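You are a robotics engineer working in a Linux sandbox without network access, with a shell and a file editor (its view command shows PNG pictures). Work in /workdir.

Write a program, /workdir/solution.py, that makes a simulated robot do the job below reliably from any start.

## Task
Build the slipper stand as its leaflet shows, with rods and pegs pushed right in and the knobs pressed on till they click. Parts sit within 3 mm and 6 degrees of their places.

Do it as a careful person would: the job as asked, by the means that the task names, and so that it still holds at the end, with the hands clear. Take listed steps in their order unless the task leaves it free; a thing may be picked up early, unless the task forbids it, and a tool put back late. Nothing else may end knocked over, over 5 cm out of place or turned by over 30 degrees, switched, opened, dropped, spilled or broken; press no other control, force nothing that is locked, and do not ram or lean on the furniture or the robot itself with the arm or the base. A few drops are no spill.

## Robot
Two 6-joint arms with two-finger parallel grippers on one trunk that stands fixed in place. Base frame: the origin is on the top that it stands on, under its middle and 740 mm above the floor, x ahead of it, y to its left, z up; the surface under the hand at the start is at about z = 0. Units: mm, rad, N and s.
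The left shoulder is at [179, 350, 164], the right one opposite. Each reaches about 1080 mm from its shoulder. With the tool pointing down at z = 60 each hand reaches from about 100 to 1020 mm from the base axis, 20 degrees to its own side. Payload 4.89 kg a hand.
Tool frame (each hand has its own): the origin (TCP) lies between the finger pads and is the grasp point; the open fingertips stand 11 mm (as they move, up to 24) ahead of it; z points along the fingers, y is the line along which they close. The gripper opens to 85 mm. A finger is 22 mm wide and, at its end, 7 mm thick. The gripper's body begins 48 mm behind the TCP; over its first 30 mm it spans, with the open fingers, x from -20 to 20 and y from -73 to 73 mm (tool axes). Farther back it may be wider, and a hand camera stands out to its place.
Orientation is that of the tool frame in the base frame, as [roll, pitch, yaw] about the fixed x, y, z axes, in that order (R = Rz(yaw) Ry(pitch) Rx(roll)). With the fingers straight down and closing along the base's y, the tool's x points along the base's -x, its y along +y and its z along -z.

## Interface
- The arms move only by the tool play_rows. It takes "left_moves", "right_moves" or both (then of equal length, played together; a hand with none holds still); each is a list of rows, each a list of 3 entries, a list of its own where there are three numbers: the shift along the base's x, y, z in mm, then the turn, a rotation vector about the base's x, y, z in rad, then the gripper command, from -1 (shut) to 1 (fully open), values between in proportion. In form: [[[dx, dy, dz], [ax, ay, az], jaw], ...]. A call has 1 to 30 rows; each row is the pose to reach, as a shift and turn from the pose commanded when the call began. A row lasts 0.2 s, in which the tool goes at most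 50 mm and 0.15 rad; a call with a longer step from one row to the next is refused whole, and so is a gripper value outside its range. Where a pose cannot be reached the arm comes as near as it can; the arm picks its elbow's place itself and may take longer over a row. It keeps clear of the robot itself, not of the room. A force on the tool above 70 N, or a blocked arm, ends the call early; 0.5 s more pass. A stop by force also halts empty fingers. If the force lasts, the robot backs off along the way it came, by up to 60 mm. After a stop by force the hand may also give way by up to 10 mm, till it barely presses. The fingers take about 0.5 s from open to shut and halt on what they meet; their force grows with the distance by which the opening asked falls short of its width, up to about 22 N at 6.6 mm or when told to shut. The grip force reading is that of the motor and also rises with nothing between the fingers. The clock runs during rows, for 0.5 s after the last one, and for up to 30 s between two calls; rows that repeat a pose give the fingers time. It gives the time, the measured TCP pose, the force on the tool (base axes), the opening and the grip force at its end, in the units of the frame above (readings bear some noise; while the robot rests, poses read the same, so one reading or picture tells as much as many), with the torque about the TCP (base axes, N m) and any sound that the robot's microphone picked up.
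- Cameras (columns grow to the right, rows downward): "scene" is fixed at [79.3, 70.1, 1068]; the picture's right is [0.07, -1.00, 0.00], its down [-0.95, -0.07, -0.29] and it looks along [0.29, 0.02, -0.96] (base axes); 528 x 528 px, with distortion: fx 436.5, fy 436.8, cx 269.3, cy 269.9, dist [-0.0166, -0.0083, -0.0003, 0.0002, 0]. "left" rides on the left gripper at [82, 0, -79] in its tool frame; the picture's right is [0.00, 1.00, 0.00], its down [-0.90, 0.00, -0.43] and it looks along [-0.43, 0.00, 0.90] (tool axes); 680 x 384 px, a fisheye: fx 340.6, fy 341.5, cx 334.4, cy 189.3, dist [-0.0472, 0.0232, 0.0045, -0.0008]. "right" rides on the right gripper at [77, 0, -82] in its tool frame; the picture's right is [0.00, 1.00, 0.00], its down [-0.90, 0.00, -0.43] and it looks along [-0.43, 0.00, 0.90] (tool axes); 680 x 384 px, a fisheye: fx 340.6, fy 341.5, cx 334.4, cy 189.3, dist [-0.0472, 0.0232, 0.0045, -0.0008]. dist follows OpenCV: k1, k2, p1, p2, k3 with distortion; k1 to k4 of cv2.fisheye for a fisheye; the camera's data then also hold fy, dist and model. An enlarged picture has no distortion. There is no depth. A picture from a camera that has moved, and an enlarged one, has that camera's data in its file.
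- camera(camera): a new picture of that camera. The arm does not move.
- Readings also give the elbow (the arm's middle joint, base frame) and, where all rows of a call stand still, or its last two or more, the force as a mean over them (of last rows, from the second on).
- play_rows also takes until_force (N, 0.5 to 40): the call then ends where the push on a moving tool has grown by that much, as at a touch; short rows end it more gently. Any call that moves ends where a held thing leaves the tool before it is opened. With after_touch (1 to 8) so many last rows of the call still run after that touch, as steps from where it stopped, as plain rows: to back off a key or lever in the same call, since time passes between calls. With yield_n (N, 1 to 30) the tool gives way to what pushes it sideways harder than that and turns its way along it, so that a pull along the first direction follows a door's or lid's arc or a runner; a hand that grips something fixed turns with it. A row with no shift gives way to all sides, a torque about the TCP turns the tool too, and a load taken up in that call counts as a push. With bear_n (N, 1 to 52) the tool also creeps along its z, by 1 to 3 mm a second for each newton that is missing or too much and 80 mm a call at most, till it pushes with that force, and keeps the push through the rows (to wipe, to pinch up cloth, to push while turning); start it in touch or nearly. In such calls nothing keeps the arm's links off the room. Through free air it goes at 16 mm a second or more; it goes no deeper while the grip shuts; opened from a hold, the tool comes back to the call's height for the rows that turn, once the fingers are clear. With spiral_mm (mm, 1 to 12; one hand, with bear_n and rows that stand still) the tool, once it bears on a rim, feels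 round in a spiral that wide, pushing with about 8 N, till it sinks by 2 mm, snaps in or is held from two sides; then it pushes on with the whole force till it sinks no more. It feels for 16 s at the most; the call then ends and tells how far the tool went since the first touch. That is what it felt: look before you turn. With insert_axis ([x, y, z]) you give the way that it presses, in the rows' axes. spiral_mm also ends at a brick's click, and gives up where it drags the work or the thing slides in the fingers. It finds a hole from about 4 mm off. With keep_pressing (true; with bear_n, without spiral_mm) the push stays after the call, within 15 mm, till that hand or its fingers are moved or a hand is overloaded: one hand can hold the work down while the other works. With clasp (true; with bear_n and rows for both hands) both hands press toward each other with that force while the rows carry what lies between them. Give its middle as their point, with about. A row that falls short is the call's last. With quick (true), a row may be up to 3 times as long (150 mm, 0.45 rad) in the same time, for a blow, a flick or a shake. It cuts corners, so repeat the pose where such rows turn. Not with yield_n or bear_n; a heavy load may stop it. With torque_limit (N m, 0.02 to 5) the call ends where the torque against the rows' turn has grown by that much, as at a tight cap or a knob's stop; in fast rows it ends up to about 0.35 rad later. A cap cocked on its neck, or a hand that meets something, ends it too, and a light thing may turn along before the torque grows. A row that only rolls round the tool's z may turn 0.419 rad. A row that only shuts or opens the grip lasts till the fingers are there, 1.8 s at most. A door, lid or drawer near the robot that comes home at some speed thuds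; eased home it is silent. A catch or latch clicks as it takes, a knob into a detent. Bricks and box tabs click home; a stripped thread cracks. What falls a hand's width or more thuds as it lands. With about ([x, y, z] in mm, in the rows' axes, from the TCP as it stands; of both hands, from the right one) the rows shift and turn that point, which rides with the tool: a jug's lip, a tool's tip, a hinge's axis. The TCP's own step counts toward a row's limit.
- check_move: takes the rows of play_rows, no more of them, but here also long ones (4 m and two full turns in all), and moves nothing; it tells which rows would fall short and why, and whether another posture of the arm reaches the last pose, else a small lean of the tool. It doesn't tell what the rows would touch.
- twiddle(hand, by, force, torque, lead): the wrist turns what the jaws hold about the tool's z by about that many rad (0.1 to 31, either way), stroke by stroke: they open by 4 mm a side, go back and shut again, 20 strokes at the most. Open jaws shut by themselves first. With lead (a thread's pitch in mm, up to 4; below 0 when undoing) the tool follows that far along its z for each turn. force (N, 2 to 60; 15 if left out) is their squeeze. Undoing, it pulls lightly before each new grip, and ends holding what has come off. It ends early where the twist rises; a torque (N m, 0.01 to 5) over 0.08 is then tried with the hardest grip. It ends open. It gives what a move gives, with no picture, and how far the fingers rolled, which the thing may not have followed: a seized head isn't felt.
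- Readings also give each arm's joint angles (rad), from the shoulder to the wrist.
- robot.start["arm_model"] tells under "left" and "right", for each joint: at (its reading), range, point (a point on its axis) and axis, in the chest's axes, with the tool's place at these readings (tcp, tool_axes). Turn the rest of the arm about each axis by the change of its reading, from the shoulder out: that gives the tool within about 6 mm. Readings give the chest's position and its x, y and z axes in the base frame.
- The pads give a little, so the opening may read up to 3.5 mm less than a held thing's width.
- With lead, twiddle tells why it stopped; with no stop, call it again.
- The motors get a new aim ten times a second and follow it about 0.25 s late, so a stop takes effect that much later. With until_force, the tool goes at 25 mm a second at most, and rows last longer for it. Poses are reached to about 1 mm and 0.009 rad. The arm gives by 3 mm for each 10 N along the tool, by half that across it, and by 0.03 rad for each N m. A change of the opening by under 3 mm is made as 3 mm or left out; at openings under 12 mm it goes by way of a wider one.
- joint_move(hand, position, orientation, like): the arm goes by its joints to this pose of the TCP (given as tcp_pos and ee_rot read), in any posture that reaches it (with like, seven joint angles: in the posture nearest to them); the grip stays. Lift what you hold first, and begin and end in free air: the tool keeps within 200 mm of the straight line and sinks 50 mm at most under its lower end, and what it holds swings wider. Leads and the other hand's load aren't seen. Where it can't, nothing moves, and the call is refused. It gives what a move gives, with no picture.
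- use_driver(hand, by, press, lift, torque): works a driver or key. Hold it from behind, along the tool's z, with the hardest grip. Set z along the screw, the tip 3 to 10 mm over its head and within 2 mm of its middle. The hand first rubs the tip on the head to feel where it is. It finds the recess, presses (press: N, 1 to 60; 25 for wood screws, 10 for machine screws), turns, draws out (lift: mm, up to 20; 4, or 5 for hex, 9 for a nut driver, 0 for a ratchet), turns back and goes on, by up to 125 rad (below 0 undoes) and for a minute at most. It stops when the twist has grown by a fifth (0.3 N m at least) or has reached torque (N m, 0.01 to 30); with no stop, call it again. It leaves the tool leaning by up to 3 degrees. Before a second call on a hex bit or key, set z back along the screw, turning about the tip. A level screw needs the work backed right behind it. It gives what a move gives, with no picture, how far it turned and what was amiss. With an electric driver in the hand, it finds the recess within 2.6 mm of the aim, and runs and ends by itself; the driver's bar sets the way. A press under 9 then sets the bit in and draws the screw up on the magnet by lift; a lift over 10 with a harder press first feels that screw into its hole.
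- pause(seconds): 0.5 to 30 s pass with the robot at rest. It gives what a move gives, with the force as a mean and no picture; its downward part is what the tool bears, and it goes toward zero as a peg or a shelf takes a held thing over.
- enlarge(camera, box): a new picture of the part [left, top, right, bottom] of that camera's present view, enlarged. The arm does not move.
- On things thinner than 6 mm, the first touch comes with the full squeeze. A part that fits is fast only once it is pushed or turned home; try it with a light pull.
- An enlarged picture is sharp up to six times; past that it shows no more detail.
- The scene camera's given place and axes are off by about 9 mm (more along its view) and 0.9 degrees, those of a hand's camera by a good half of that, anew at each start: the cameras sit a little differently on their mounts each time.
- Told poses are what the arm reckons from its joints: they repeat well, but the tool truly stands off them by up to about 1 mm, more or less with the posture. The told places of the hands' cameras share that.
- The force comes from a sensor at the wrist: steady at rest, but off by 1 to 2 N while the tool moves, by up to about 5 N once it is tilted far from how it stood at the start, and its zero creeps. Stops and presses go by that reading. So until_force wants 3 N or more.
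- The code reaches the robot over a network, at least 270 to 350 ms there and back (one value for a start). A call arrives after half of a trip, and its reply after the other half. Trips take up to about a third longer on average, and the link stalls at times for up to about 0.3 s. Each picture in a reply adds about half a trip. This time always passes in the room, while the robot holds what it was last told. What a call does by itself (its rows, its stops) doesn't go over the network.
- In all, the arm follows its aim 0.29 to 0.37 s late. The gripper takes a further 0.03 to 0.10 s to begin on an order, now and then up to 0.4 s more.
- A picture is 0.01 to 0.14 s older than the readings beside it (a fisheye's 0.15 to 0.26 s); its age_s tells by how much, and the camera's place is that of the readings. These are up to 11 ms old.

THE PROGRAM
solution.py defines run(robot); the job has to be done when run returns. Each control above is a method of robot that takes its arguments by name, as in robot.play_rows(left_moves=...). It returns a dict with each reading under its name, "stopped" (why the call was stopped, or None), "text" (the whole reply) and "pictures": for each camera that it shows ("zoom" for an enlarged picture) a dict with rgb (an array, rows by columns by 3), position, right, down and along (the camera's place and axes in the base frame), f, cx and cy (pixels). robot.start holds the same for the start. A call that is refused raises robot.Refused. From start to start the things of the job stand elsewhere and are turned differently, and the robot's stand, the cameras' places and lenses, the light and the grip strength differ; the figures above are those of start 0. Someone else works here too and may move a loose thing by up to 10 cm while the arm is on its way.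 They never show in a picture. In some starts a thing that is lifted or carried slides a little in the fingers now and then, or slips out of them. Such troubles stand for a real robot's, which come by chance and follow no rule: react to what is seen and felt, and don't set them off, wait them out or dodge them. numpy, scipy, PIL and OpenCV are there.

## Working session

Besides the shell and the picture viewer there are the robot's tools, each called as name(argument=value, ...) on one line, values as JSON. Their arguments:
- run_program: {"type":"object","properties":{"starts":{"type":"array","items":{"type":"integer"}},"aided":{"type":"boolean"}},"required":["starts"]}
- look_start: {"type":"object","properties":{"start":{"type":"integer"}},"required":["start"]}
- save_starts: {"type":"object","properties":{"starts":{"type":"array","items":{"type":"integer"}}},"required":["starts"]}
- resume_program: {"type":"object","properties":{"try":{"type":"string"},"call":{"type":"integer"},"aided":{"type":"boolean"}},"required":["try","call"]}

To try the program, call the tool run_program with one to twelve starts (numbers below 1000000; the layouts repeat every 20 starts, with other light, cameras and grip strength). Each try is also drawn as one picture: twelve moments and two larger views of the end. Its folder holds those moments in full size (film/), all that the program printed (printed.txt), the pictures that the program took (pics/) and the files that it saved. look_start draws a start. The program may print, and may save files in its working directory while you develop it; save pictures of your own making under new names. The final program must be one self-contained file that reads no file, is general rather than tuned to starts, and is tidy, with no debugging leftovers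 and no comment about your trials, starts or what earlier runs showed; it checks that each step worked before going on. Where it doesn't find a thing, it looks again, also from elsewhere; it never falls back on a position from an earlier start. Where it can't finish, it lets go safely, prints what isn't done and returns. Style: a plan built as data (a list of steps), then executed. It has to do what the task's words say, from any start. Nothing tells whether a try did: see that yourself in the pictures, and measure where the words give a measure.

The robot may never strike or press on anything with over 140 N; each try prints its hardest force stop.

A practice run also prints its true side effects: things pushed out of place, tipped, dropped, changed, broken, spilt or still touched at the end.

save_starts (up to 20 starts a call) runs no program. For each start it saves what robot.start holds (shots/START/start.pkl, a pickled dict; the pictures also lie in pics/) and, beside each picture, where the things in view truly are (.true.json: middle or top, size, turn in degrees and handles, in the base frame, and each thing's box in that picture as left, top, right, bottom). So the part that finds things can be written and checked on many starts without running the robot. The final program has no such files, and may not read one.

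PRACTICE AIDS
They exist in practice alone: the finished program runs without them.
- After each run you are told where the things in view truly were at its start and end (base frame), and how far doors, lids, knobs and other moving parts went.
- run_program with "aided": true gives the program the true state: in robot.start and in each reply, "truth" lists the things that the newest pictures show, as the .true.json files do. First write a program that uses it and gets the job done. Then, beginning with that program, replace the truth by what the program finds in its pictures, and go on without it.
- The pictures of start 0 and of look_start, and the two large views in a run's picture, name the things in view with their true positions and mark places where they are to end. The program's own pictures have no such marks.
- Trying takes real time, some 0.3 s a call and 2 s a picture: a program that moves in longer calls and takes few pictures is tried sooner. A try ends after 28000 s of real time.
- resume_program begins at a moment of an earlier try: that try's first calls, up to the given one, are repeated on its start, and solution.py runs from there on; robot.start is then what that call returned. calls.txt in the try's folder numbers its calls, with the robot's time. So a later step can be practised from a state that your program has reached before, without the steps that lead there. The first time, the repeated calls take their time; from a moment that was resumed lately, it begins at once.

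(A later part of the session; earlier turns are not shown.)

```bash
cd /workdir; cat src/a_geom.py src/b_shape.py src/c_fit.py
```

```text
import itertools
from dataclasses import dataclass
from typing import Callable

import cv2
import numpy as np
from scipy.optimize import least_squares
from scipy.spatial.transform import Rotation

# ---------------------------------------------------------------- frames (mm, 4x4 matrices)


def frame(x=0.0, y=0.0, z=0.0, yaw=0.0, pitch=0.0, roll=0.0):
    """A frame from its origin and its turns about z, y and x in degrees."""
    T = np.eye(4)
    T[:3, :3] = Rotation.from_euler("ZYX", [yaw, pitch, roll], degrees=True).as_matrix()
    T[:3, 3] = x, y, z
    return T


def twist(d):
    """A frame from a shift and a rotation vector."""
    T = np.eye(4)
    T[:3, :3] = Rotation.from_rotvec(d[3:6]).as_matrix()
    T[:3, 3] = d[:3]
    return T


def untwist(T):
    return np.r_[T[:3, 3], Rotation.from_matrix(T[:3, :3]).as_rotvec()]


def shifted(T, d):
    T = T.copy()
    T[:3, 3] += d
    return T


def apply(T, points):
    return np.asarray(points, float) @ T[:3, :3].T + T[:3, 3]


def heading(T):
    return np.degrees(np.arctan2(T[1, 0], T[0, 0]))


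def wrap(angle, period=360.0):
    return (angle + period / 2) % period - period / 2


def unit(v):
    return v / (np.linalg.norm(v, axis=-1, keepdims=True) + 1e-12)


inv = np.linalg.inv
norm = np.linalg.norm
UP = np.array([0.0, 0.0, 1.0])

# ---------------------------------------------------------------- shapes


class Shape:
    """The edges by which a thing is recognised, and convex solids that hide what lies behind."""

    def __init__(self, step=8.0):
        self.step = step
        self.points, self.tangents = np.zeros((0, 3)), np.zeros((0, 3))
        self.tubes, self.solids, self.corners = [], [], np.zeros((0, 3))

    def _add(self, points, tangents):
        self.points = np.vstack([self.points, points])
        self.tangents = np.vstack([self.tangents, np.broadcast_to(tangents, points.shape)])

    def line(self, a, b):
        a, b = np.array(a, float), np.array(b, float)
        n = max(2, round(norm(b - a) / self.step))
        self._add(a + np.outer((np.arange(n) + 1) / (n + 1), b - a), unit(b - a))
        return self

    def loop(self, corners):
        for a, b in zip(corners, corners[1:] + corners[:1]):
            self.line(a, b)
        return self

    def rim(self, x, half_x, half_y, z):
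        """A level rectangle."""
        return self.loop([(x + i * half_x, j * half_y, z) for i, j in ((-1, -1), (1, -1), (1, 1), (-1, 1))])

    def ring(self, x, y, z, radius):
        """A circle about an axis along x."""
        a = np.arange(12) * np.pi / 6
        self._add(np.c_[0 * a + x, y + radius * np.cos(a), z + radius * np.sin(a)],
                  np.c_[0 * a, -np.sin(a), np.cos(a)])
        return self

    def solid(self, low, high):
        self.solids.append((np.vstack([np.eye(3), -np.eye(3)]), np.r_[high, np.negative(low)] - 0.25))
        self.corners = np.vstack([self.corners, list(itertools.product(*zip(low, high)))])
        return self

    def block(self, half_x, half_y, z0, z1, top=True, foot=True):
        for z in [z1] * top + [z0] * foot:
            self.rim(0, half_x, half_y, z)
        for i, j in itertools.product((-1, 1), repeat=2):
            self.line((i * half_x, j * half_y, z0), (i * half_x, j * half_y, z1))
        return self.solid((-half_x, -half_y, z0), (half_x, half_y, z1))

    def tube(self, x0, x1, radius):
        """A cylinder on the x axis."""
        self.tubes.append((x0, x1, radius))
        a = np.arange(12) * np.pi / 6
        normals = np.vstack([np.c_[0 * a, np.cos(a), np.sin(a)], [1, 0, 0], [-1, 0, 0]])
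        self.solids.append((normals, np.r_[0 * a + 0.93 * radius, x1 - 0.2, -x0 - 0.2]))
        self.corners = np.vstack([self.corners, list(itertools.product((x0, x1), *[(-radius, radius)] * 2))])
        return self

    def outline(self, eye):
        """Points on the edges and their directions, for an eye given in the thing's frame."""
        points, tangents = [self.points], [self.tangents]
        for x0, x1, radius in self.tubes:
            n = max(4, round((x1 - x0) / self.step))
            x = x0 + (x1 - x0) * (np.arange(n) + 0.5) / n
            aside = np.arccos(min(1.0, radius / norm(eye[1:])))
            for a in np.arctan2(eye[2], eye[1]) + np.array([-aside, aside]):
                points.append(np.c_[x, 0 * x + radius * np.cos(a), 0 * x + radius * np.sin(a)])
                tangents.append(np.tile([1.0, 0, 0], (n, 1)))
        return np.vstack(points), np.vstack(tangents)

    def hides(self, pose, points, eye):
        """Which of the points the thing at this pose hides from the eye."""
        local = inv(pose)
        start, end = apply(local, points), apply(local, eye)
        hidden = np.zeros(len(points), bool)
        for normals, offsets in self.solids:
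            rate = (end - start) @ normals.T + 1e-9
            t = (offsets - start @ normals.T) / rate
            hidden |= np.where(rate < 0, t, 0).max(1).clip(0) < np.where(rate > 0, t, 1).min(1).clip(None, 1)
        return hidden


# ---------------------------------------------------------------- pictures and pose fitting


class View:
    """A picture with its camera's frame, and the things that stand in the way."""

    def __init__(self, picture):
        self.rgb = picture["rgb"]
        self.pose = np.eye(4)
        self.pose[:3, :3] = Rotation.from_matrix(
            np.column_stack([picture[k] for k in ("right", "down", "along")])).as_matrix()
        self.pose[:3, 3] = picture["position"]
        self.f = np.array([picture["f"], picture.get("fy", picture["f"])])
        self.centre = np.array([picture["cx"], picture["cy"]])
        self.fisheye = picture["dist"] if picture.get("model") == "fisheye" else None
        self.blockers = []
        self.tones = cv2.GaussianBlur(self.rgb.astype(np.float32), (0, 0), 1.0) + 25

    @property
    def eye(self):
        return self.pose[:3, 3]

    def project(self, points):
        p = apply(inv(self.pose), points)
        if self.fisheye is None:
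            return self.centre + self.f * p[..., :2] / p[..., 2:].clip(1e-3)
        angle = np.arctan2(norm(p[..., :2], axis=-1), p[..., 2]).clip(0, 1.4)
        angle = angle * (1 + sum(k * angle ** (2 * i + 2) for i, k in enumerate(self.fisheye)))
        return self.centre + self.f * unit(p[..., :2]) * angle[..., None]

    def shows(self, points, extra=()):
        uv = self.project(points)
        seen = ((uv > 4) & (uv < np.array(self.rgb.shape[1::-1]) - 5)).all(1)
        for shape, pose in self.blockers + list(extra):
            seen &= ~shape.hides(pose, points, self.eye)
        return seen

    def sample(self, image, uv):
        uv = uv.astype(np.float32)
        return cv2.remap(image, uv[..., 0], uv[..., 1], cv2.INTER_LINEAR, borderMode=cv2.BORDER_REPLICATE)


def size_of(change):
    """The size of a change of colour, with hue counting for more than lightness."""
    grey = change.mean(-1, keepdims=True)
    return np.sqrt(grey[..., 0] ** 2 + 2 * ((change - grey) ** 2).sum(-1))


class Edges:
    """Contrast across a thing's expected edges in one view, and how a change of pose moves them."""
    PITCH = 0.1

    def __init__(self, view, shape, pose, reach):
        points, tangents = shape.outline(apply(inv(pose), view.eye))
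        world, along = apply(pose, points), tangents @ pose[:3, :3].T
        rays = unit(world - view.eye)
        seen = view.shows(world, [(shape, pose)]) & (norm(np.cross(rays, along), axis=1) > 0.25)
        self.points, self.world, along, rays = points[seen], world[seen], along[seen], rays[seen]
        self.across = unit(np.cross(rays, along))
        self.by_pose = self.lever(pose)
        self.offsets = np.arange(-round(reach / self.PITCH), round(reach / self.PITCH) + 1) * self.PITCH
        self.contrast = self.slope = np.zeros((len(self.world), len(self.offsets)))
        if not len(self.world):
            return
        uv = view.project(self.world)
        du, dv = view.project(self.world + self.across) - uv, view.project(self.world + along) - uv
        line = uv[:, None] + self.offsets[:, None] * du[:, None]
        pixel = unit(du)[:, None]
        spans = np.linspace(-0.2, 0.2, 5) * shape.step
        ahead, behind = (sum(view.sample(view.tones, line + s * dv[:, None] + side * pixel) for s in spans)
                         for side in (1, -1))
        self.contrast = size_of(np.log(ahead / behind))
        self.slope = size_of(ahead - behind)
        self.pixel = 1 / np.median(norm(du, axis=1))

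    def lever(self, pose):
        """Movement across each edge per shift and turn in the axes of this frame."""
        normal = self.across @ pose[:3, :3]
        return np.c_[normal, np.cross(apply(inv(pose), self.world), normal)]

    def support(self, blur):
        """Evidence for an edge at each offset, from 0 to 1, spread out by `blur` mm."""
        floor = np.median(self.contrast, axis=1, keepdims=True)
        c = (self.contrast - floor).clip(0)
        size = 2 * round(blur / self.PITCH / 2) + 1
        c = cv2.dilate((c / (c + 0.05)).astype(np.float32), np.ones((1, size), np.uint8))
        return cv2.blur(c, (size, 1))

    def nearest(self, width):
        """Offset and weight of the most likely edge near each expected one."""
        c, slope = self.contrast, self.slope
        peak = np.zeros(c.shape, bool)
        peak[:, 1:-1] = (slope[:, 1:-1] >= slope[:, :-2]) & (slope[:, 1:-1] > slope[:, 2:])
        k = (peak * c * np.exp(-0.5 * (self.offsets / width) ** 2)).argmax(1)
        rows = np.arange(len(c))
        strength = (c[rows, k] * peak[rows, k] - 0.015).clip(0)
        return self.offsets[k], strength / (strength + 0.03) / (1 + (self.offsets[k] / width * 2) ** 2) ** 2


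def search(edges, spread, blur):
    """The change of pose, within about three times the spread, that most edges support."""
    support = np.vstack([e.support(blur) for e in edges])
    lever = np.vstack([e.by_pose for e in edges]) / Edges.PITCH
    rows, middle = np.arange(len(support)), support.shape[1] // 2
    random = np.random.default_rng(0)
    best = np.zeros((1, 6))
    for scale, count in ((1.3, 3000), (0.4, 1500), (0.15, 800), (0.06, 500)):
        tried = np.vstack([best, best[np.arange(count) % len(best)] + random.normal(size=(count, 6)) * spread * scale])
        k = (tried @ lever.T + middle + 0.5).astype(int).clip(0, 2 * middle)
        score = support[rows, k].mean(1) - 0.002 * ((tried / spread) ** 2).sum(1)
        best = tried[np.argsort(-score)[:25]]
    return best[0]


def fit(shape, guess, views, spread, nearby=False):
    """Pose of a thing near a guess, and the share of its visible edges that were found there.

    The spread is the doubt in the guess: mm along and degrees about the thing's own axes."""
    spread = np.r_[spread[:3], np.radians(spread[3:])]
    reach = 2.5 * np.sqrt((spread[:3] ** 2).sum() + (norm(shape.corners, axis=1).max() * spread[3:].max()) ** 2)
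    pose, share = guess, 0.0
    for stage in range(2 * nearby, 7):
        span = (reach, reach / 3, 1.0)[min(stage, 2)] + 2.0
        edges = [e for e in (Edges(v, shape, pose, span) for v in views) if len(e.world)]
        if sum(len(e.world) for e in edges) < 8:
            return guess, 0.0
        if stage < 2:
            pose = pose @ twist(search(edges, spread / (1, 3)[stage], span / 12))
            continue
        width = max(0.8 if stage < 4 else 0.5, 1.5 * edges[0].pixel)
        offset, weight = np.hstack([e.nearest(width) for e in edges])
        lever = np.vstack([e.by_pose for e in edges])
        prior = (0.4 / spread) ** 2
        pose = pose @ twist(np.linalg.solve(lever.T * weight @ lever + np.diag(prior),
                                            lever.T * weight @ offset - prior * untwist(inv(guess) @ pose)))
        share = float(np.mean(weight > 0.1))
    return pose, share


def follow(shape, pose, views, spread):
    """As fit, for a thing that has most likely stayed where it was."""
    stayed = fit(shape, pose, views, np.minimum(spread, 1.5), nearby=True)
    if stayed[1] > 0.85:
        return stayed
    moved = fit(shape, pose, views, spread)
    return moved if moved[1] > stayed[1] + 0.08 else stayed
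```

```bash
cd /workdir; cat src/d_parts.py src/e_hand.py
```

```text
# ---------------------------------------------------------------- the kit
# The stand's frame lies under the middle of the base, x to the right and y to the back as seen
# from the label. Rods and pegs point along their -x; a knob's bore opens toward its +x.

BASE_TOP, RECESS_FLOOR, BOARD_X = 24.0, 18.0, 81.0
ROD_Y, ROD_Z, RAIL_Z, PEG_Z = 54.0, 116.0, 134.0, 152.8

BASE = (Shape(10).block(105, 75, 0, BASE_TOP, foot=False).rim(0, 66, 61, BASE_TOP)
        .rim(-BOARD_X, 6.55, 40.55, BASE_TOP).rim(BOARD_X, 6.55, 40.55, BASE_TOP))
PLATE = Shape(8).rim(0, 65, 60, 6).solid((-65, -60, 0), (65, 60, 6)).solid((-52, -5, 6), (52, 5, 30))
BOARD = Shape(8).block(6, 70, 0, 110).block(6, 13, 110, 138, False, False).block(6, 40, -16, 0, top=False)
for face in (-6, 6):
    BOARD.ring(face, -ROD_Y, 92, 5.75).ring(face, ROD_Y, 92, 5.75).ring(face, 0, 128.8, 4.75)
ROD = Shape(6).tube(-99.5, 85, 5).tube(85, 101.5, 9.5).ring(85, 0, 0, 9.5).ring(-103, 0, 0, 2.5).ring(103, 0, 0, 8)
PEG = Shape(4).tube(-27, 10, 4).tube(10, 28.5, 7.5).ring(10, 0, 0, 7.5).ring(-30, 0, 0, 2).ring(30, 0, 0, 6)
KNOB = Shape(4).tube(-10.5, 12.5, 11).ring(12.5, 0, 0, 11).ring(12.5, 0, 0, 5.2).ring(-12.5, 0, 0, 9)
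RAIL = (Shape(7).block(100, 22, 0, 14, foot=False).rim(0, 45.8, 2.6, 14)
        .rim(-BOARD_X, 6.6, 13.6, 14).rim(BOARD_X, 6.6, 13.6, 14))
SIGN = Shape(5).block(45, 2, 0, 32)


def ramp(x, zero, one):
    return ((x - zero) / (one - zero)).clip(0, 1)


def tint(rgb, cast=(0.0, 0.0)):
    """Red over green and green over blue as logarithms, less the camera's cast, and lightness."""
    c = np.log(np.asarray(rgb, np.float32) + 8)
    return c[..., 0] - c[..., 1] - cast[0], c[..., 1] - c[..., 2] - cast[1], c.mean(-1)


def red(a, b, light):
    return ramp(a - b, 0.0, 0.12) * ramp(a, 0.1, 0.2)


def bright_red(a, b, light):
    return ramp(a - b, 0.25, 0.55)


def brass(a, b, light):
    return ramp(b, 0.55, 0.8) * ramp(b - a, 0.25, 0.45)


def wood(a, b, light):
    return ramp(a, 0.04, 0.12) * ramp(b - a, 0.02, 0.12) * ramp(b, 0.9, 0.7)


def green(a, b, light):
    return ramp(a, -0.02, -0.08)


def black(a, b, light):
    return ramp(a, -0.08, -0.03) * ramp(np.maximum(a, b), 0.3, 0.2) * ramp(light, 0.1, -0.15)


def white(a, b, light):
    return ramp(a, -0.08, -0.03) * ramp(np.maximum(a, b), 0.36, 0.26) * ramp(light, -0.1, 0.25)


@dataclass(frozen=True)
class Kind:
    """A kind of thing as it lies ready."""
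    name: str
    shape: Shape
    colour: Callable
    rest: float             # height of its frame
    level: float            # height at which its outline is seen from above
    outline: tuple          # rectangles (x from, x to, half width) that it fills
    holes: tuple = ()       # rectangles within them
    period: float = 180.0   # turn after which it looks the same
    round: bool = False


KINDS = {k.name: k for k in (
    Kind("tray", Shape(), green, 0, 12, ((-146, 146, 123.5),)),
    Kind("base", BASE, red, 0, 24, ((-105, 105, 75),), ((-66, 66, 61), (-87.5, -74.5, 40.5), (74.5, 87.5, 40.5))),
    Kind("heel plate", PLATE, black, 5, 11, ((-65, 65, 60),)),
    Kind("side board", BOARD, wood, 24, 134, ((-6, 6, 70),)),
    Kind("rod", ROD, brass, 22.3, 22.3, ((-103, 85, 5), (85, 103, 9.5)), period=360, round=True),
    Kind("knob", KNOB, black, 22.3, 22.3, ((-12.5, 12.5, 11),), round=True),
    Kind("cross rail", RAIL, red, 13, 26, ((-100, 100, 22),), ((-87.5, -74.5, 13.6), (74.5, 87.5, 13.6))),
    Kind("peg", PEG, bright_red, 22.3, 22.3, ((-30, 10, 4), (10, 30, 7.5)), period=360, round=True),
    Kind("sign", SIGN, white, 6, 38, ((-45, 45, 2),)))}


def spot(kind, view, centre, radius, cast):
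    """Where things of this kind lie within `radius` of a point: (score, pose), the best first."""
    size = max(max(abs(v) for v in r) for r in kind.outline)
    scale = 2.0 if size > 80 and not kind.round else 1.5
    n = int((radius + 1.3 * size) / scale)
    x, y = np.meshgrid(*[np.arange(-n, n + 1) * scale] * 2)
    ground = np.dstack([x + centre[0], y + centre[1], 0 * x + kind.level])
    uv = view.project(ground)
    blur = 0.4 * norm(uv[n, n + 1] - uv[n, n]) + 0.3
    rgb = view.sample(cv2.GaussianBlur(view.rgb.astype(np.float32), (0, 0), blur), uv)
    inside = ((uv > 0) & (uv < np.array(view.rgb.shape[1::-1]) - 1)).all(2)
    a, b, light = tint(rgb, cast)
    colour = kind.colour(a, b, light - np.median(tint(view.rgb[::8, ::8])[2])) * inside
    layers = np.dstack([light, 1.5 * a, 1.5 * b, colour]).astype(np.float32)
    best, best_yaw = np.zeros(x.shape, np.float32), np.zeros(x.shape)

    def mean_over(image, x0, x1, y0, y1):
        """At each pixel, the mean over a rectangle that lies so from it."""
        box = cv2.blur(image, (max(1, round((x1 - x0) / scale)), max(1, round((y1 - y0) / scale))))
        return np.roll(box, (-round((y0 + y1) / 2 / scale), -round((x0 + x1) / 2 / scale)), (0, 1))

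    for yaw in np.arange(0, kind.period, np.clip(np.degrees(1.6 * scale / size), 1.5, 8)):
        turn = cv2.getRotationMatrix2D((n, n), yaw, 1.0)
        turned = cv2.warpAffine(layers, turn, x.shape)
        dx, dy = (norm(cv2.Sobel(turned[..., :3], -1, *d, scale=0.25), axis=2) for d in ((1, 0), (0, 1)))
        across_x, across_y = ((p - q).clip(0) for p, q in ((dx, dy), (dy, dx)))
        across_x = cv2.dilate(across_x / (across_x + 0.06), np.ones((1, 3), np.uint8))
        across_y = cv2.dilate(across_y / (across_y + 0.06), np.ones((3, 1), np.uint8))
        sides = []
        for x0, x1, half in kind.outline + kind.holes:
            sides += [((x1 - x0) ** 0.5, mean_over(across_y, x0, x1, s, s)) for s in (-half, half)]
            sides += [((2 * half) ** 0.5, mean_over(across_x, s, s, -half, half)) for s in (x0, x1)]
        edges = sum(w * m for w, m in sides) / sum(w for w, _ in sides)
        colour = np.ascontiguousarray(turned[..., 3])
        filled = sum(mean_over(colour, x0, x1, -half, half) for x0, x1, half in kind.outline) / len(kind.outline)
        if kind.colour is not wood:
            x0, x1, half = kind.outline[0][0] - 8, kind.outline[-1][1] + 8, kind.outline[-1][2] + 8
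            filled *= 1 - 0.8 * (sum(mean_over(colour, x0, x1, s, s) for s in (-half, half))
                                 + sum(mean_over(colour, s, s, -half, half) for s in (x0, x1))) / 4
        score = cv2.warpAffine(edges * np.sqrt(filled.clip(0)), turn, x.shape, flags=cv2.WARP_INVERSE_MAP)
        best_yaw[score > best] = yaw
        best = np.maximum(best, score)
    best[np.hypot(x, y) > radius] = 0
    found = []
    for _ in range(4):
        i = np.unravel_index(best.argmax(), best.shape)
        found.append((float(best[i]), frame(*ground[i][:2], kind.rest, best_yaw[i])))
        local = apply(inv(found[-1][1]), ground)
        for x0, x1, half in kind.outline:
            best[(abs(local[..., 0] - (x0 + x1) / 2) < max(x1 - x0, 35)) & (abs(local[..., 1]) < half + 20)] = 0
    return found


def colour_cast(view):
    """How far this camera's colours are off, judged by the table's wood."""
    a, b, _ = tint(view.rgb[::4, ::4])
    table = (a > 0.1) & (b > a) & (b < 0.65)
    return (np.median(a[table]) - 0.25, np.median(b[table]) - 0.36) if table.any() else (0.0, 0.0)


# ---------------------------------------------------------------- the hands

FINGERS_DOWN = np.diag([-1.0, 1.0, -1.0, 1.0])
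CAMERA_AT = np.array([77.0, 0.0, -81.0])
CAMERA_PITCH = 25.5
FULL_OPEN = 85.0


class Trouble(Exception):
    """Something did not go as planned."""


def tool(x=0.0, y=0.0, z=0.0, yaw=0.0, tilt=0.0, roll=0.0):
    """A tool frame with the fingers down and the camera looking toward `yaw`."""
    return frame(x, y, z, yaw, tilt, roll) @ FINGERS_DOWN


def tool_yaw(T):
    return heading(frame(yaw=-90) @ T[:, [1, 0, 2, 3]])


def fingertip(width):
    """How far the fingertips stand ahead of the TCP at this opening."""
    return 57.15 * np.sqrt(1 - (width / 114.3 - 0.087) ** 2) - 33.3


def gripper_shape(width):
    shape, tip = Shape().solid((-40, -75, -200), (22, 75, -46)), fingertip(width)
    for side in (-1, 1):
        inner, outer = sorted([side * (width / 2 - 0.5), side * (width / 2 + 15)])
        shape.solid((-12, inner, -48), (12, outer, tip + 1.5))
        inner, outer = sorted([side * max(width / 2 - 8, 4), side * 75])
        shape.solid((-20, inner, -48), (20, outer, tip - 36))
    return shape


class Hand:
    """One arm. Its frames are in the world: what the arm tells, with its calibrated errors removed."""

    def __init__(self, robot, side):
        self.robot, self.side = robot, side
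        self.sign = 1 if side == "left" else -1
        self.axis = np.array(robot.start["arm_model"][side]["point"][0][:2])
        self.mount_error, self.shift_error, self.lean_error = np.eye(4), np.zeros(3), np.zeros(3)
        self.read(robot.start)
        self.aim, self.opening = self.told, FULL_OPEN
        self.lens = View(robot.start["pictures"][side])
        self.mount = inv(self.told) @ self.lens.pose
        self.load = None

    def read(self, reply):
        def own(name):
            return np.array(reply[f"{self.side}_{name}"], float)
        self.told = frame(*own("tcp_pos"), *np.degrees(own("ee_rot")[::-1]))
        self.force, self.torque = own("contact_force"), own("ft_torque")
        self.width, self.joints = float(own("gripper_width")), own("joint angles")

    def to_world(self, told):
        T = shifted(told, self.shift_error)
        T[:3, :3] = Rotation.from_rotvec(self.lean_error).as_matrix() @ T[:3, :3]
        return T

    def to_told(self, world):
        T = shifted(world, -self.shift_error)
        T[:3, :3] = Rotation.from_rotvec(-self.lean_error).as_matrix() @ T[:3, :3]
        return T

    @property
    def pose(self):
        return self.to_world(self.told)

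    @property
    def goal(self):
        return self.to_world(self.aim)

    def wrist_turn(self, pose):
        """Where the last joint stands at this pose, in degrees, counted the way that yaw is."""
        x, y = pose[:2, 3] - 142 * pose[:2, 2] - self.axis
        pan = np.arctan2(y, x) + self.sign * np.arcsin(min(1.0, 133 / np.hypot(x, y)))
        return wrap(tool_yaw(pose) - np.degrees(pan))

    def line(self, start, end, step=45.0):
        """Frames along a straight move that turns the way in which the wrist has room."""
        turn = wrap(tool_yaw(end) - tool_yaw(start))
        turn += 360 * round((self.wrist_turn(end) - self.wrist_turn(start) - turn) / 360)
        rest = Rotation.from_matrix((inv(start) @ frame(yaw=-turn) @ end)[:3, :3]).as_rotvec()
        shift = end[:3, 3] - start[:3, 3]
        count = int(max(1, np.ceil(norm(shift) / step), np.ceil((abs(np.radians(turn)) + norm(rest)) / 0.14)))
        path = []
        for k in np.arange(1, count + 1) / count:
            T = frame(yaw=k * turn) @ start @ twist(np.r_[0, 0, 0, k * rest])
            T[:3, 3] = start[:3, 3] + k * shift
            path.append(T)
        return path

    def rows(self, path):
        jaw = float(np.clip(2 * self.opening / FULL_OPEN - 1, -1, 1))
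        told = [self.to_told(T) for T in path]
        return [[(T[:3, 3] - self.aim[:3, 3]).tolist(),
                 Rotation.from_matrix(T[:3, :3] @ self.aim[:3, :3].T).as_rotvec().tolist(), jaw] for T in told]

    def play(self, path, **options):
        """Run along the frames. Returns why the hand stopped short, or None."""
        for first in range(0, len(path), 20):
            part, start = path[first:first + 20], self.aim
            reply = self.robot.play_rows(**{f"{self.side}_moves": self.rows(part)}, **options)
            self.read(reply)
            self.reply = reply
            self.aim = self.to_told(part[-1])
            short = reply["stopped"] or ("out of reach" if "out of reach" in reply["text"] else None)
            if short and "until_force" in options:
                way = unit(self.aim[:3, 3] - start[:3, 3])
                self.aim = shifted(self.aim, way * (way @ (self.told[:3, 3] - self.aim[:3, 3])))
            elif short or "bear_n" in options:
                self.aim = self.told
            if short:
                return short
        return None

    def move(self, *goals, step=45.0):
        """Go through free air by straight lines."""
        path = [self.goal]
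        for goal in goals:
            path += self.line(path[-1], goal, step)
        short = self.play(path[1:])
        if short:
            raise Trouble(f"the {self.side} hand was stopped: {short}")

    def feel(self, shift, force, step=3.0):
        """Move by `shift` until the push has grown by `force`. Returns whether it met something."""
        return bool(self.play(self.line(self.goal, shifted(self.goal, shift), step), until_force=force))

    def turn_to(self, goal, point, axis):
        """Take up a frame exactly. The arm ignores small turns, so it first rolls a little about an axis."""
        about = frame(*apply(goal, point))
        self.move(about @ twist(np.r_[0, 0, 0, 0.026 * axis]) @ inv(about) @ goal, goal)

    def home_in(self, goal, point):
        """Without turning, bring a point of the tool's frame to where the goal would have it."""
        shift = apply(goal, point) - self.goal[:3, 3] - self.pose[:3, :3] @ point
        return self.feel(shift, 6, 5)

    def set_opening(self, opening):
        self.opening = opening
        self.play([self.goal] * 3)

    def rest(self, seconds=0.5):
        self.read(self.robot.pause(seconds=seconds))

    def reaches(self, *goals):
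        path = [self.goal]
        for goal in goals:
            path += self.line(path[-1], goal, 400)
        return "every row is in reach" in self.robot.check_move(
            **{f"{self.side}_moves": self.rows(path[1:][::-1][::len(path) // 30 + 1][::-1])})["text"]

    def camera_at(self, told):
        return self.to_world(told) @ self.mount @ self.mount_error

    def snap(self, points):
        """An enlarged picture of the part of the camera's view that holds these points."""
        self.lens.pose = self.camera_at(self.told)
        uv, size = self.lens.project(points), np.array(self.lens.rgb.shape[1::-1])
        low, high = (uv.min(0) - 8).clip(0, size - 40), (uv.max(0) + 8).clip(40, size)
        box = [int(v) for v in np.r_[low, np.maximum(high, low + 40)]]
        view = View(self.robot.enlarge(camera=self.side, box=box)["pictures"]["zoom"])
        self.told = view.tcp = view.pose @ inv(self.mount)
        view.pose = self.camera_at(self.told)
        view.blockers.append((gripper_shape(self.width), self.pose))
        return view


def vantage(target, distance, yaw, tilt=0.0, above=10.0):
    """The tool frame from which the camera sees a point `above` degrees above its axis."""
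    T = tool(yaw=yaw, tilt=tilt)
    angle = np.radians(CAMERA_PITCH - above)
    sight = CAMERA_AT + distance * np.array([-np.sin(angle), 0, np.cos(angle)])
    return shifted(T, np.array(target, float) - T[:3, :3] @ sight)
```

```bash
cd /workdir; cat src/f_job.py
```

```text
# ---------------------------------------------------------------- the job

SAFE_Z = 260.0


def square(centre, half):
    return np.array(centre, float) + [(i * half, j * half, 0) for i in (-1, 1) for j in (-1, 1)]


def border(pose, half_x, half_y):
    """Points round a level rectangle."""
    return apply(pose, Shape(10).rim(0, half_x, half_y, 0).points)


def box_of(shape, pose, margin=8.0):
    """Corners of a box round a thing."""
    low, high = shape.corners.min(0) - margin, shape.corners.max(0) + margin
    return apply(pose, list(itertools.product(*zip(low, high))))


@dataclass(frozen=True)
class Hold:
    """How a kind of part is gripped: across its y, from above."""
    x: float          # where along it
    tips: float       # height of the fingertips in its frame
    width: float
    opening: float
    yaw: float        # 180 has the camera on its +x side
    rise: float       # how far it is lifted to come free


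HOLDS = {
    "heel plate": Hold(0, 9, 10, 40, 180, 30),
    "side board": Hold(0, 114, 26, 50, 180, 40),
    "rod": Hold(96, -8, 19, 34, 180, 30),
    "knob": Hold(-3, -3, 22, 40, 0, 30),
    "cross rail": Hold(0, 1, 44, 60, 180, 30),
    "peg": Hold(20, -1.3, 15, 30, 180, 30),
    "sign": Hold(0, 17, 4, 24, 180, 30)}


@dataclass(frozen=True, eq=False)
class Step:
    title: str
    kind: str
    side: str = "right"
    seat: np.ndarray = None    # where the part ends, in the stand's frame
    way: tuple = (0, 0, -1)    # along which it goes in
    gates: tuple = ()          # how far it is from its seat where it enters an opening
    short: float = 0.0         # how far from its seat the fingers let go of it
    tip: tuple = (0, 0, 0)     # the point of the part that goes in first


class Job:
    def __init__(self, robot):
        self.robot = robot
        self.hands = {side: Hand(robot, side) for side in ("left", "right")}
        self.left, self.right = self.hands.values()
        self.cast, self.trays = {}, {}
        self.bay = self.stand = None
        self.obstacles = []
        self.mounted = []

    # ------------------------------------------------------------ getting about

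    def travel(self, hand, goal, height=SAFE_Z):
        """Up, across and down."""
        here = hand.goal
        z = max(height, min(here[2, 3], goal[2, 3]))
        hand.move(*[shifted(T, UP * (z - T[2, 3])) for T in (here, goal) if T[2, 3] < z - 1], goal)

    def park(self, hand):
        y = self.trays[hand.side][1, 3] if hand.side in self.trays else hand.sign * 380
        goal = tool(380, hand.sign * max(abs(y), 330), 330, hand.sign * 0)
        if hand.sign * (hand.goal[1, 3] - goal[1, 3]) < -30 or self.stand is None:
            self.travel(hand, goal, 330)

    def other(self, hand):
        return self.right if hand is self.left else self.left

    # ------------------------------------------------------------ finding things

    def snap(self, hand, points):
        view = hand.snap(points)
        view.blockers += [(KINDS[s.kind].shape, self.stand @ s.seat) for s in self.mounted]
        return view

    def overview(self, hand, x, y):
        self.travel(hand, vantage((x, y, 0), 520, 0, 14, 13), 330)
        view = hand.snap(square((x, y, 0), 195))
        self.cast.setdefault(hand.side, colour_cast(view))
        return view

    def survey(self):
        for hand in self.hands.values():
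            self.park(hand)
        for hand in self.hands.values():
            centre = np.array([350, 55 + 315 * hand.sign])
            view = self.overview(hand, *centre)
            score, tray = spot(KINDS["tray"], view, centre, 200, self.cast[hand.side])[0]
            if score < 0.4:
                raise Trouble("a tray is not to be seen")
            self.trays[hand.side] = tray @ frame(yaw=180 * (tray[1, 0] > 0))
            self.obstacles.append(border(tray, 148, 125))
            self.obstacles += [border(T, 100, 22) for s, T in
                               spot(KINDS["cross rail"], view, tray[:2, 3], 200, self.cast[hand.side]) if s > 0.55]
            self.park(hand)
        left, right = self.trays.values()
        self.bay = frame(*(left[:2, 3] + right[:2, 3]) / 2, 0, (heading(left) + heading(right)) / 2)

    def find_base(self):
        """Look for the base between the trays, and then farther round."""
        for x, y in ((0, -60), (0, -170), (-130, -120), (130, -120), (0, 20)):
            centre = apply(self.bay, (x, y, 0))[:2]
            score, pose = spot(KINDS["base"], self.overview(self.right, *centre), centre, 200, self.cast["right"])[0]
            if score > 0.5:
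                return pose
        raise Trouble("the base is not to be seen")

    def calibrate(self, hand):
        """Learn where the hand's camera sits and how its arm errs, from views of the base."""
        sightings = []
        for yaw, dx, dy in ((-85, 80, 0), (-85, -60, 0), (0, 0, 0), (85, -60, 0), (85, 80, 0)):
            hand.move(vantage(self.stand[:3, 3] + (dx, dy, BASE_TOP), 300, yaw))
            view = hand.snap(box_of(BASE, self.stand, 16))
            _, rough = spot(KINDS["base"], view, self.stand[:2, 3], 40, self.cast[hand.side])[0]
            rough = rough @ frame(yaw=180 * round(wrap(heading(self.stand) - heading(rough)) / 180))
            pose, share = max((fit(BASE, shifted(rough, unit(rough[:3, 3] - view.eye) * far), [view], (2, 2, 4, 0.6, 0.6, 1))
                               for far in (-7, 7)), key=lambda found: found[1])
            if share < 0.7:
                raise Trouble("the base is not to be seen")
            edges = Edges(view, BASE, pose, 3)
            sightings.append((view, edges, *edges.nearest(0.7)))

        def misses(p):
            hand.mount_error, hand.lean_error = twist(p[:6]), np.r_[p[6:8], 0]
            base, out = frame(p[8], p[9], 0, p[10]), [p[6:8] * 200]
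            for view, edges, offset, weight in sightings:
                expected = apply(view.pose @ inv(hand.camera_at(view.tcp)) @ base, edges.points)
                out.append(np.sqrt(weight) * (((expected - edges.world) * edges.across).sum(1) - offset))
            return np.concatenate(out)

        hand.shift_error = np.zeros(3)
        solution = least_squares(misses, np.r_[np.zeros(8), self.stand[:2, 3], heading(self.stand)],
                                 loss="soft_l1", f_scale=0.2, x_scale="jac")
        misses(solution.x)
        log("cal", hand.side, solution.x[:3], np.degrees(solution.x[3:8]), solution.x[8:], np.sqrt(np.mean(solution.fun ** 2)))
        return frame(*solution.x[8:10], 0, solution.x[10])

    def label_shows(self, hand, pose):
        """Whether the long side at -y of this pose bears the brass label."""
        hand.move(vantage(apply(pose, (0, -20, BASE_TOP)), 290, heading(pose) + 90, -15))
        view = hand.snap(box_of(BASE, pose))
        x, z = np.meshgrid(np.linspace(-28, 28, 29), np.linspace(8, 16, 5))
        a, b, _ = tint(view.sample(view.rgb, view.project(apply(pose, np.dstack([x, 0 * x - 75, z])))))
        a_side, b_side, _ = tint(view.sample(view.rgb, view.project(apply(pose, np.dstack([x / 2 + 75, 0 * x - 75, z])))))
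        log("label", np.median(b - a) - np.median(b_side - a_side))
        return np.median(b - a) - np.median(b_side - a_side) > 0.22

    def sight_stand(self, hand, spread=3.0, view=None):
        """Look at the base and bring its pose up to date."""
        view = view or self.snap(hand, box_of(BASE, self.stand))
        pose, share = follow(BASE, self.stand, [view], (spread, spread, 0.3, 0.03, 0.03, spread / 2))
        if share < 0.6 and not self.mounted[2:]:
            raise Trouble("the base is not where it was")
        if share < 0.6: return
        self.stand = frame(*pose[:2, 3], 0, heading(pose))

    # ------------------------------------------------------------ step 1: the base

    def base_route(self, place):
        """Poses through which the base slides to its place: to the freest spot, round, and on."""
        things = np.vstack(self.obstacles + [border(self.bay @ frame(0, 225), 220, 100), border(frame(), 60, 60)])
        turn = wrap(heading(place) - heading(self.stand))

        def route(pivot):
            a, b = self.stand[:2, 3], place[:2, 3]
            return ([frame(*(a + k * (pivot - a)), 0, heading(self.stand)) for k in np.linspace(0.2, 1, 5)]
                    + [frame(*pivot, 0, heading(self.stand) + k * turn) for k in np.linspace(0, 1, 25)]
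                    + [frame(*(pivot + k * (b - pivot)), 0, heading(place)) for k in np.linspace(0.2, 1, 5)])

        def room(pivot):
            gaps = [norm((abs(apply(inv(T), things)[:, :2]) - (105, 75)).clip(0), axis=1).min() for T in route(pivot)]
            return np.minimum(gaps[4:], 25).min() + 0.1 * np.minimum(gaps, 25).mean() - 0.01 * norm(pivot - place[:2, 3])

        pivot = max((apply(self.bay, (x, y, 0))[:2] for x in range(-40, 41, 10) for y in range(-120, 21, 10)), key=room)
        log("pivot", pivot, room(pivot), turn)
        return [frame(*pivot, 0, heading(self.stand) + k * turn) for k in np.linspace(0, 1, int(abs(turn) / 20) + 2)] + [place]

    def place_base(self, step):
        if self.bay is None:
            self.survey()
        self.stand = self.find_base()
        self.stand = self.calibrate(self.right)
        self.stand = self.stand @ frame(yaw=180 * (self.stand[1, 0] > 0))
        self.stand = self.stand @ frame(yaw=180 * (not self.label_shows(self.right, self.stand)))
        self.slide_base(self.right, self.bay @ frame(0, 15))
        if not self.label_shows(self.right, self.stand):
            raise Trouble("the label is not in front")
        self.park(self.right)
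        self.travel(self.left, vantage(apply(self.stand, (0, 0, BASE_TOP)), 300, -85))
        seen = self.calibrate(self.left)
        self.left.shift_error = self.stand[:3, 3] - seen[:3, 3]

    def slide_base(self, hand, place):
        """Pinch the wall between a slot and the base's end, and slide the base to its place."""
        route = self.base_route(place)
        options = []
        for end, yaw in itertools.product((1, -1), (90, -90)):
            grip = tool(end * 96.3, 0, BASE_TOP - 5 + fingertip(17.5), yaw)
            turns = np.array([hand.wrist_turn(T @ grip) for T in [self.stand] + route])
            if abs(np.diff(turns)).max() < 90 and abs(turns).max() < 165:
                nearest = min(norm((T @ grip)[:2, 3]) for T in [self.stand] + route)
                options.append((min(nearest, 250) - 0.3 * abs(turns).max(), end, yaw, grip))
        for _, _, _, grip in sorted(options, reverse=True):
            if hand.reaches(shifted(self.stand @ grip, 60 * UP), self.stand @ grip, *[T @ grip for T in route]):
                break
        else:
            raise Trouble("no grip on the base is in reach")
        hand.opening = 22
        for height in (130, 14):
            hand.move(shifted(self.stand @ grip, height * UP))
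            self.sight_stand(hand)
        hand.move(shifted(self.stand @ grip, 10 * UP))
        if hand.feel(-10 * UP, 6) and hand.pose[2, 3] > grip[2, 3] + 2:
            raise Trouble("the finger missed the base's slot")
        hand.set_opening(0)
        if abs(hand.width - 16.5) > 4:
            raise Trouble("the base is not between the fingers")
        held = grip
        for T in route + [place] * 2:
            hand.move(T @ held, step=12)
            view = hand.snap(box_of(BASE, T, 20))
            self.stand = max((fit(BASE, hand.pose @ frame(yaw=lag) @ inv(grip), [view], (1.5, 3, 0.3, 0.03, 0.03, 2))
                              for lag in range(-16, 17, 8)), key=lambda found: found[1])[0]
            self.stand = frame(*self.stand[:2, 3], 0, heading(self.stand))
            held = shifted(inv(self.stand) @ hand.goal, 0)
            log("slid", pp(self.stand), "for", pp(T), "held", pp(held))
        hand.move(self.stand @ grip)
        hand.set_opening(23)
        hand.move(shifted(hand.goal, 60 * UP))
        hand.opening = FULL_OPEN
        hand.move(vantage(apply(self.stand, (0, 0, BASE_TOP)), 300, heading(self.stand) + 90))
        self.sight_stand(hand, 8)

    # ------------------------------------------------------------ fetching a part

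    def grip_for(self, hand, kind, pose, lean=0.0, flip=0.0):
        hold = HOLDS[kind.name]
        return frame(roll=lean) @ tool(hold.x, 0, hold.tips + fingertip(hold.width), hold.yaw + flip)

    def find(self, hand, kind):
        centre = self.trays[hand.side][:2, 3]
        found = spot(kind, self.overview(hand, *centre), centre, 200, self.cast[hand.side])
        log("found", kind.name, [(round(s, 2), pp(T)) for s, T in found if s > 0.3])
        found = [T for s, T in found if s > max(0.45, found[0][0] - 0.2) and apply(inv(self.bay), T[:3, 3])[1] < 160]
        if not found:
            raise Trouble(f"no {kind.name} is to be seen")
        pose = min(found, key=lambda T: hand.sign * T[1, 3])
        if kind.period == 180:
            pose = pose @ frame(yaw=180 * (pose[1, 0] > 0))
        return pose

    def fetch(self, hand, kind):
        hold = HOLDS[kind.name]
        pose = self.find(hand, kind)
        for lean in (0, 15, -15, 25, -25, 38, -38) if kind.round else (0,):
            grip = self.grip_for(hand, kind, pose, lean)
            if hand.reaches(shifted(pose @ grip, 120 * UP), pose @ grip):
                break
        else:
            raise Trouble(f"the {kind.name} is out of reach")
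        hand.opening = hold.opening
        views = []
        for back, spread in ((130, (4, 4, 1, 0.3, 0.3, 4)), (45, (1.5, 1.5, 1, 0.5, 0.5, 1.5))):
            hand.move(pose @ grip @ frame(z=-back))
            views.append(hand.snap(box_of(kind.shape, pose, 15)))
            pose, share = fit(kind.shape, pose, views, spread)
            if share < 0.4:
                raise Trouble(f"the {kind.name} is not where it was")
        pose = frame(*pose[:3, 3], heading(pose))
        hand.move(pose @ grip @ frame(z=-28))
        if hand.feel(28 * (pose @ grip)[:3, 2], 5, 5):
            log("touched early", untwist(inv(pose @ grip) @ hand.pose))
        hand.set_opening(0)
        log("width", hand.width, "force", hand.force)
        hand.load = inv(hand.pose) @ pose
        hand.move(shifted(hand.goal, hold.rise * UP), step=10)
        hand.rest()
        log("width", hand.width, "force", hand.force, hand.torque)
        if abs(hand.width - hold.width) > 4:
            raise Trouble(f"the {kind.name} is not in the hand")
        self.sight_load(hand, kind)

    def sight_load(self, hand, kind, also=np.zeros((0, 3))):
        view = self.snap(hand, np.vstack([box_of(kind.shape, hand.pose @ hand.load), also]))
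        pose, share = follow(kind.shape, hand.pose @ hand.load, [view], (3, 0.5, 3, 0.3, 3, 0.5))
        hand.load = inv(hand.pose) @ pose
        log("load", pp(hand.load))
        view.blockers.append((kind.shape, pose))
        return view

    def gap(self, hand, step):
        """How far the held part's tip still has to go."""
        return (apply(step.seat, step.tip) - apply(inv(self.stand) @ hand.pose @ hand.load, step.tip)) @ step.way

    def before(self, hand, step, distance):
        """The tool's frame that has the held part lined up this far before its seat."""
        seat = self.stand @ shifted(step.seat, -distance * np.array(step.way))
        if KINDS[step.kind].round:
            down = inv(hand.load)[:3, 2]
            seat = seat @ frame(roll=np.degrees(np.arctan2(-down[1], -down[2])) * -1)
        return seat @ inv(hand.load)

    def witness(self, hand, step, gate):
        """The other hand's camera measures the rod against the hole that it enters next, from two sides."""
        other, views = self.other(hand), []
        hole = apply(step.seat, step.tip) - gate * np.array(step.way)
        board = self.stand @ frame(np.copysign(BOARD_X, hole[0]), 0, BASE_TOP)
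        for lean in (27, -27):
            goal = self.stand @ frame(*hole, roll=lean + 0.1 * hole[1]) @ vantage((10, 0, 0), 200, 180, 10, 3)
            self.travel(other, goal, 240 if norm(goal[:2, 3] - other.goal[:2, 3]) < 130 else 300)
            view = self.snap(other, apply(self.stand, square(hole + (35, 0, 0), 75)))
            view.blockers = view.blockers[:1] + [(ROD, hand.pose @ hand.load)]
            seen, share = follow(BOARD, board, [view], (3, 3, 1, 1, 1.5, 0.5))
            if share < 0.5:
                raise Trouble("the side board is not where it was")
            there = apply(self.stand, hole)
            log("board off", apply(inv(self.stand) @ seen @ inv(board), there) - hole)
            view.pose = shifted(view.pose, there - apply(seen @ inv(board), there))
            view.blockers[1:] = [(BOARD, self.stand @ frame(x, 0, BASE_TOP)) for x in (-BOARD_X, BOARD_X)]
            views.append(view)
        pose, share = fit(ROD, hand.pose @ hand.load, views, (1.5, 1.5, 2.5, 0.03, 1.2, 0.5))
        if share < 0.5:
            raise Trouble("the rod is not to be seen")
        log("witness", apply(inv(self.stand) @ pose, step.tip), pp(inv(self.stand) @ pose), "own", apply(inv(self.stand) @ hand.pose @ hand.load, step.tip), pp(inv(self.stand) @ hand.pose @ hand.load))
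        hand.load = inv(hand.pose) @ pose

    def look(self, hand, step, gate):
        if step.kind == "rod":
            self.sight_load(hand, KINDS[step.kind])
            self.witness(hand, step, gate)
        else:
            self.sight_stand(hand, 2, self.sight_load(hand, KINDS[step.kind], box_of(BASE, self.stand)))

    def line_up(self, hand, step, gate):
        self.look(hand, step, gate)
        hand.turn_to(self.before(hand, step, gate + 9), apply(hand.load, step.tip), self.stand[:3, :3] @ step.way)
        self.look(hand, step, gate)
        hand.home_in(self.before(hand, step, gate + 3), apply(hand.load, step.tip))
        log("part", pp(inv(self.stand) @ hand.pose @ hand.load), apply(inv(self.stand) @ hand.pose @ hand.load, step.tip))

    def advance(self, hand, step, gap):
        """Push the part on until it is this far from its seat. Returns whether it got there."""
        hand.feel(self.stand[:3, :3] @ step.way * (self.gap(hand, step) - (gap or -3)), 5, 6)
        log("part", pp(inv(self.stand) @ hand.pose @ hand.load), self.gap(hand, step))
        return self.gap(hand, step) < gap + 2

    def insert(self, hand, step):
        way = self.stand[:3, :3] @ step.way
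        for gate in step.gates:
            if gate < step.gates[0]:
                self.other(hand).move(shifted(self.other(hand).goal, way * (step.gates[0] - gate)))
                self.advance(hand, step, gate + 15)
            self.line_up(hand, step, gate)
            end = step.short if gate == step.gates[-1] else gate - 20
            if not self.advance(hand, step, end) and step.way[2]:
                hand.play([hand.goal] * 5, bear_n=12, spiral_mm=3)
                log("part", pp(inv(self.stand) @ hand.pose @ hand.load), self.gap(hand, step))
            if self.gap(hand, step) > end + 3:
                raise RuntimeError("blocked")

    def mount(self, step):
        hand, kind = self.hands[step.side], KINDS[step.kind]
        self.park(self.other(hand))
        self.fetch(hand, kind)
        self.travel(hand, self.before(hand, step, step.gates[0] + 30), 230)
        self.insert(hand, step)
        hand.set_opening(HOLDS[step.kind].opening)
        hand.move(shifted(hand.goal, 60 * UP))
        self.park(self.other(hand))
        self.mounted.append(step)
        if step.short:
            self.prop(hand, apply(step.seat, (KINDS[step.kind].shape.corners[:, 0].max() + 1.5, 0, 0)), step.way, step.short + 10)
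            self.leave(hand, step.way)

    def leave(self, hand, way):
        back = shifted(hand.goal, -10 * self.stand[:3, :3] @ way)
        hand.move(back, shifted(back, 70 * UP))

    def prop(self, hand, point, way, run):
        """Bring the side of the shut fingers to a point of the stand, along `way`."""
        way = np.array(way, float)
        goal = self.stand @ tool(*point - 11 * way + UP * (fingertip(0) - 7), 180 * (way[0] < 0))
        hand.opening = 0
        self.travel(hand, shifted(goal, -run * self.stand[:3, :3] @ way), 230)
        hand.feel(goal[:3, 3] - hand.goal[:3, 3], 4, 3)
        log("prop", pp(inv(self.stand) @ hand.pose))


LEFT, RIGHT = (-1, 0, 0), (1, 0, 0)
PLAN = [
    Step("base, label to the front", "base"),
    Step("heel plate", "heel plate", "left", frame(z=RECESS_FLOOR), gates=(6,)),
    Step("right side board", "side board", "left", frame(BOARD_X, 0, BASE_TOP), gates=(16,), tip=(0, 0, -16)),
    Step("left side board", "side board", "left", frame(-BOARD_X, 0, BASE_TOP), gates=(16,), tip=(0, 0, -16)),
    Step("back rod", "rod", "right", frame(2, ROD_Y, ROD_Z), LEFT, (188, 26), 10, (-103, 0, 0)),
    Step("front rod", "rod", "right", frame(2, -ROD_Y, ROD_Z), LEFT, (188, 26), 10, (-103, 0, 0)),
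    Step("back knob", "knob", "left", frame(-99.5, ROD_Y, ROD_Z), RIGHT, (14,), 0, (12.5, 0, 0)),
    Step("front knob", "knob", "left", frame(-99.5, -ROD_Y, ROD_Z), RIGHT, (14,), 0, (12.5, 0, 0)),
    Step("cross rail", "cross rail", "right", frame(z=RAIL_Z), gates=(34,)),
    Step("right peg", "peg", "right", frame(90, 0, PEG_Z), LEFT, (27,), 8, (-30, 0, 0)),
    Step("left peg", "peg", "left", frame(-90, 0, PEG_Z, 180), RIGHT, (27,), 8, (-30, 0, 0)),
    Step("sign", "sign", "right", frame(z=RAIL_Z + 6), gates=(8,)),
]
```

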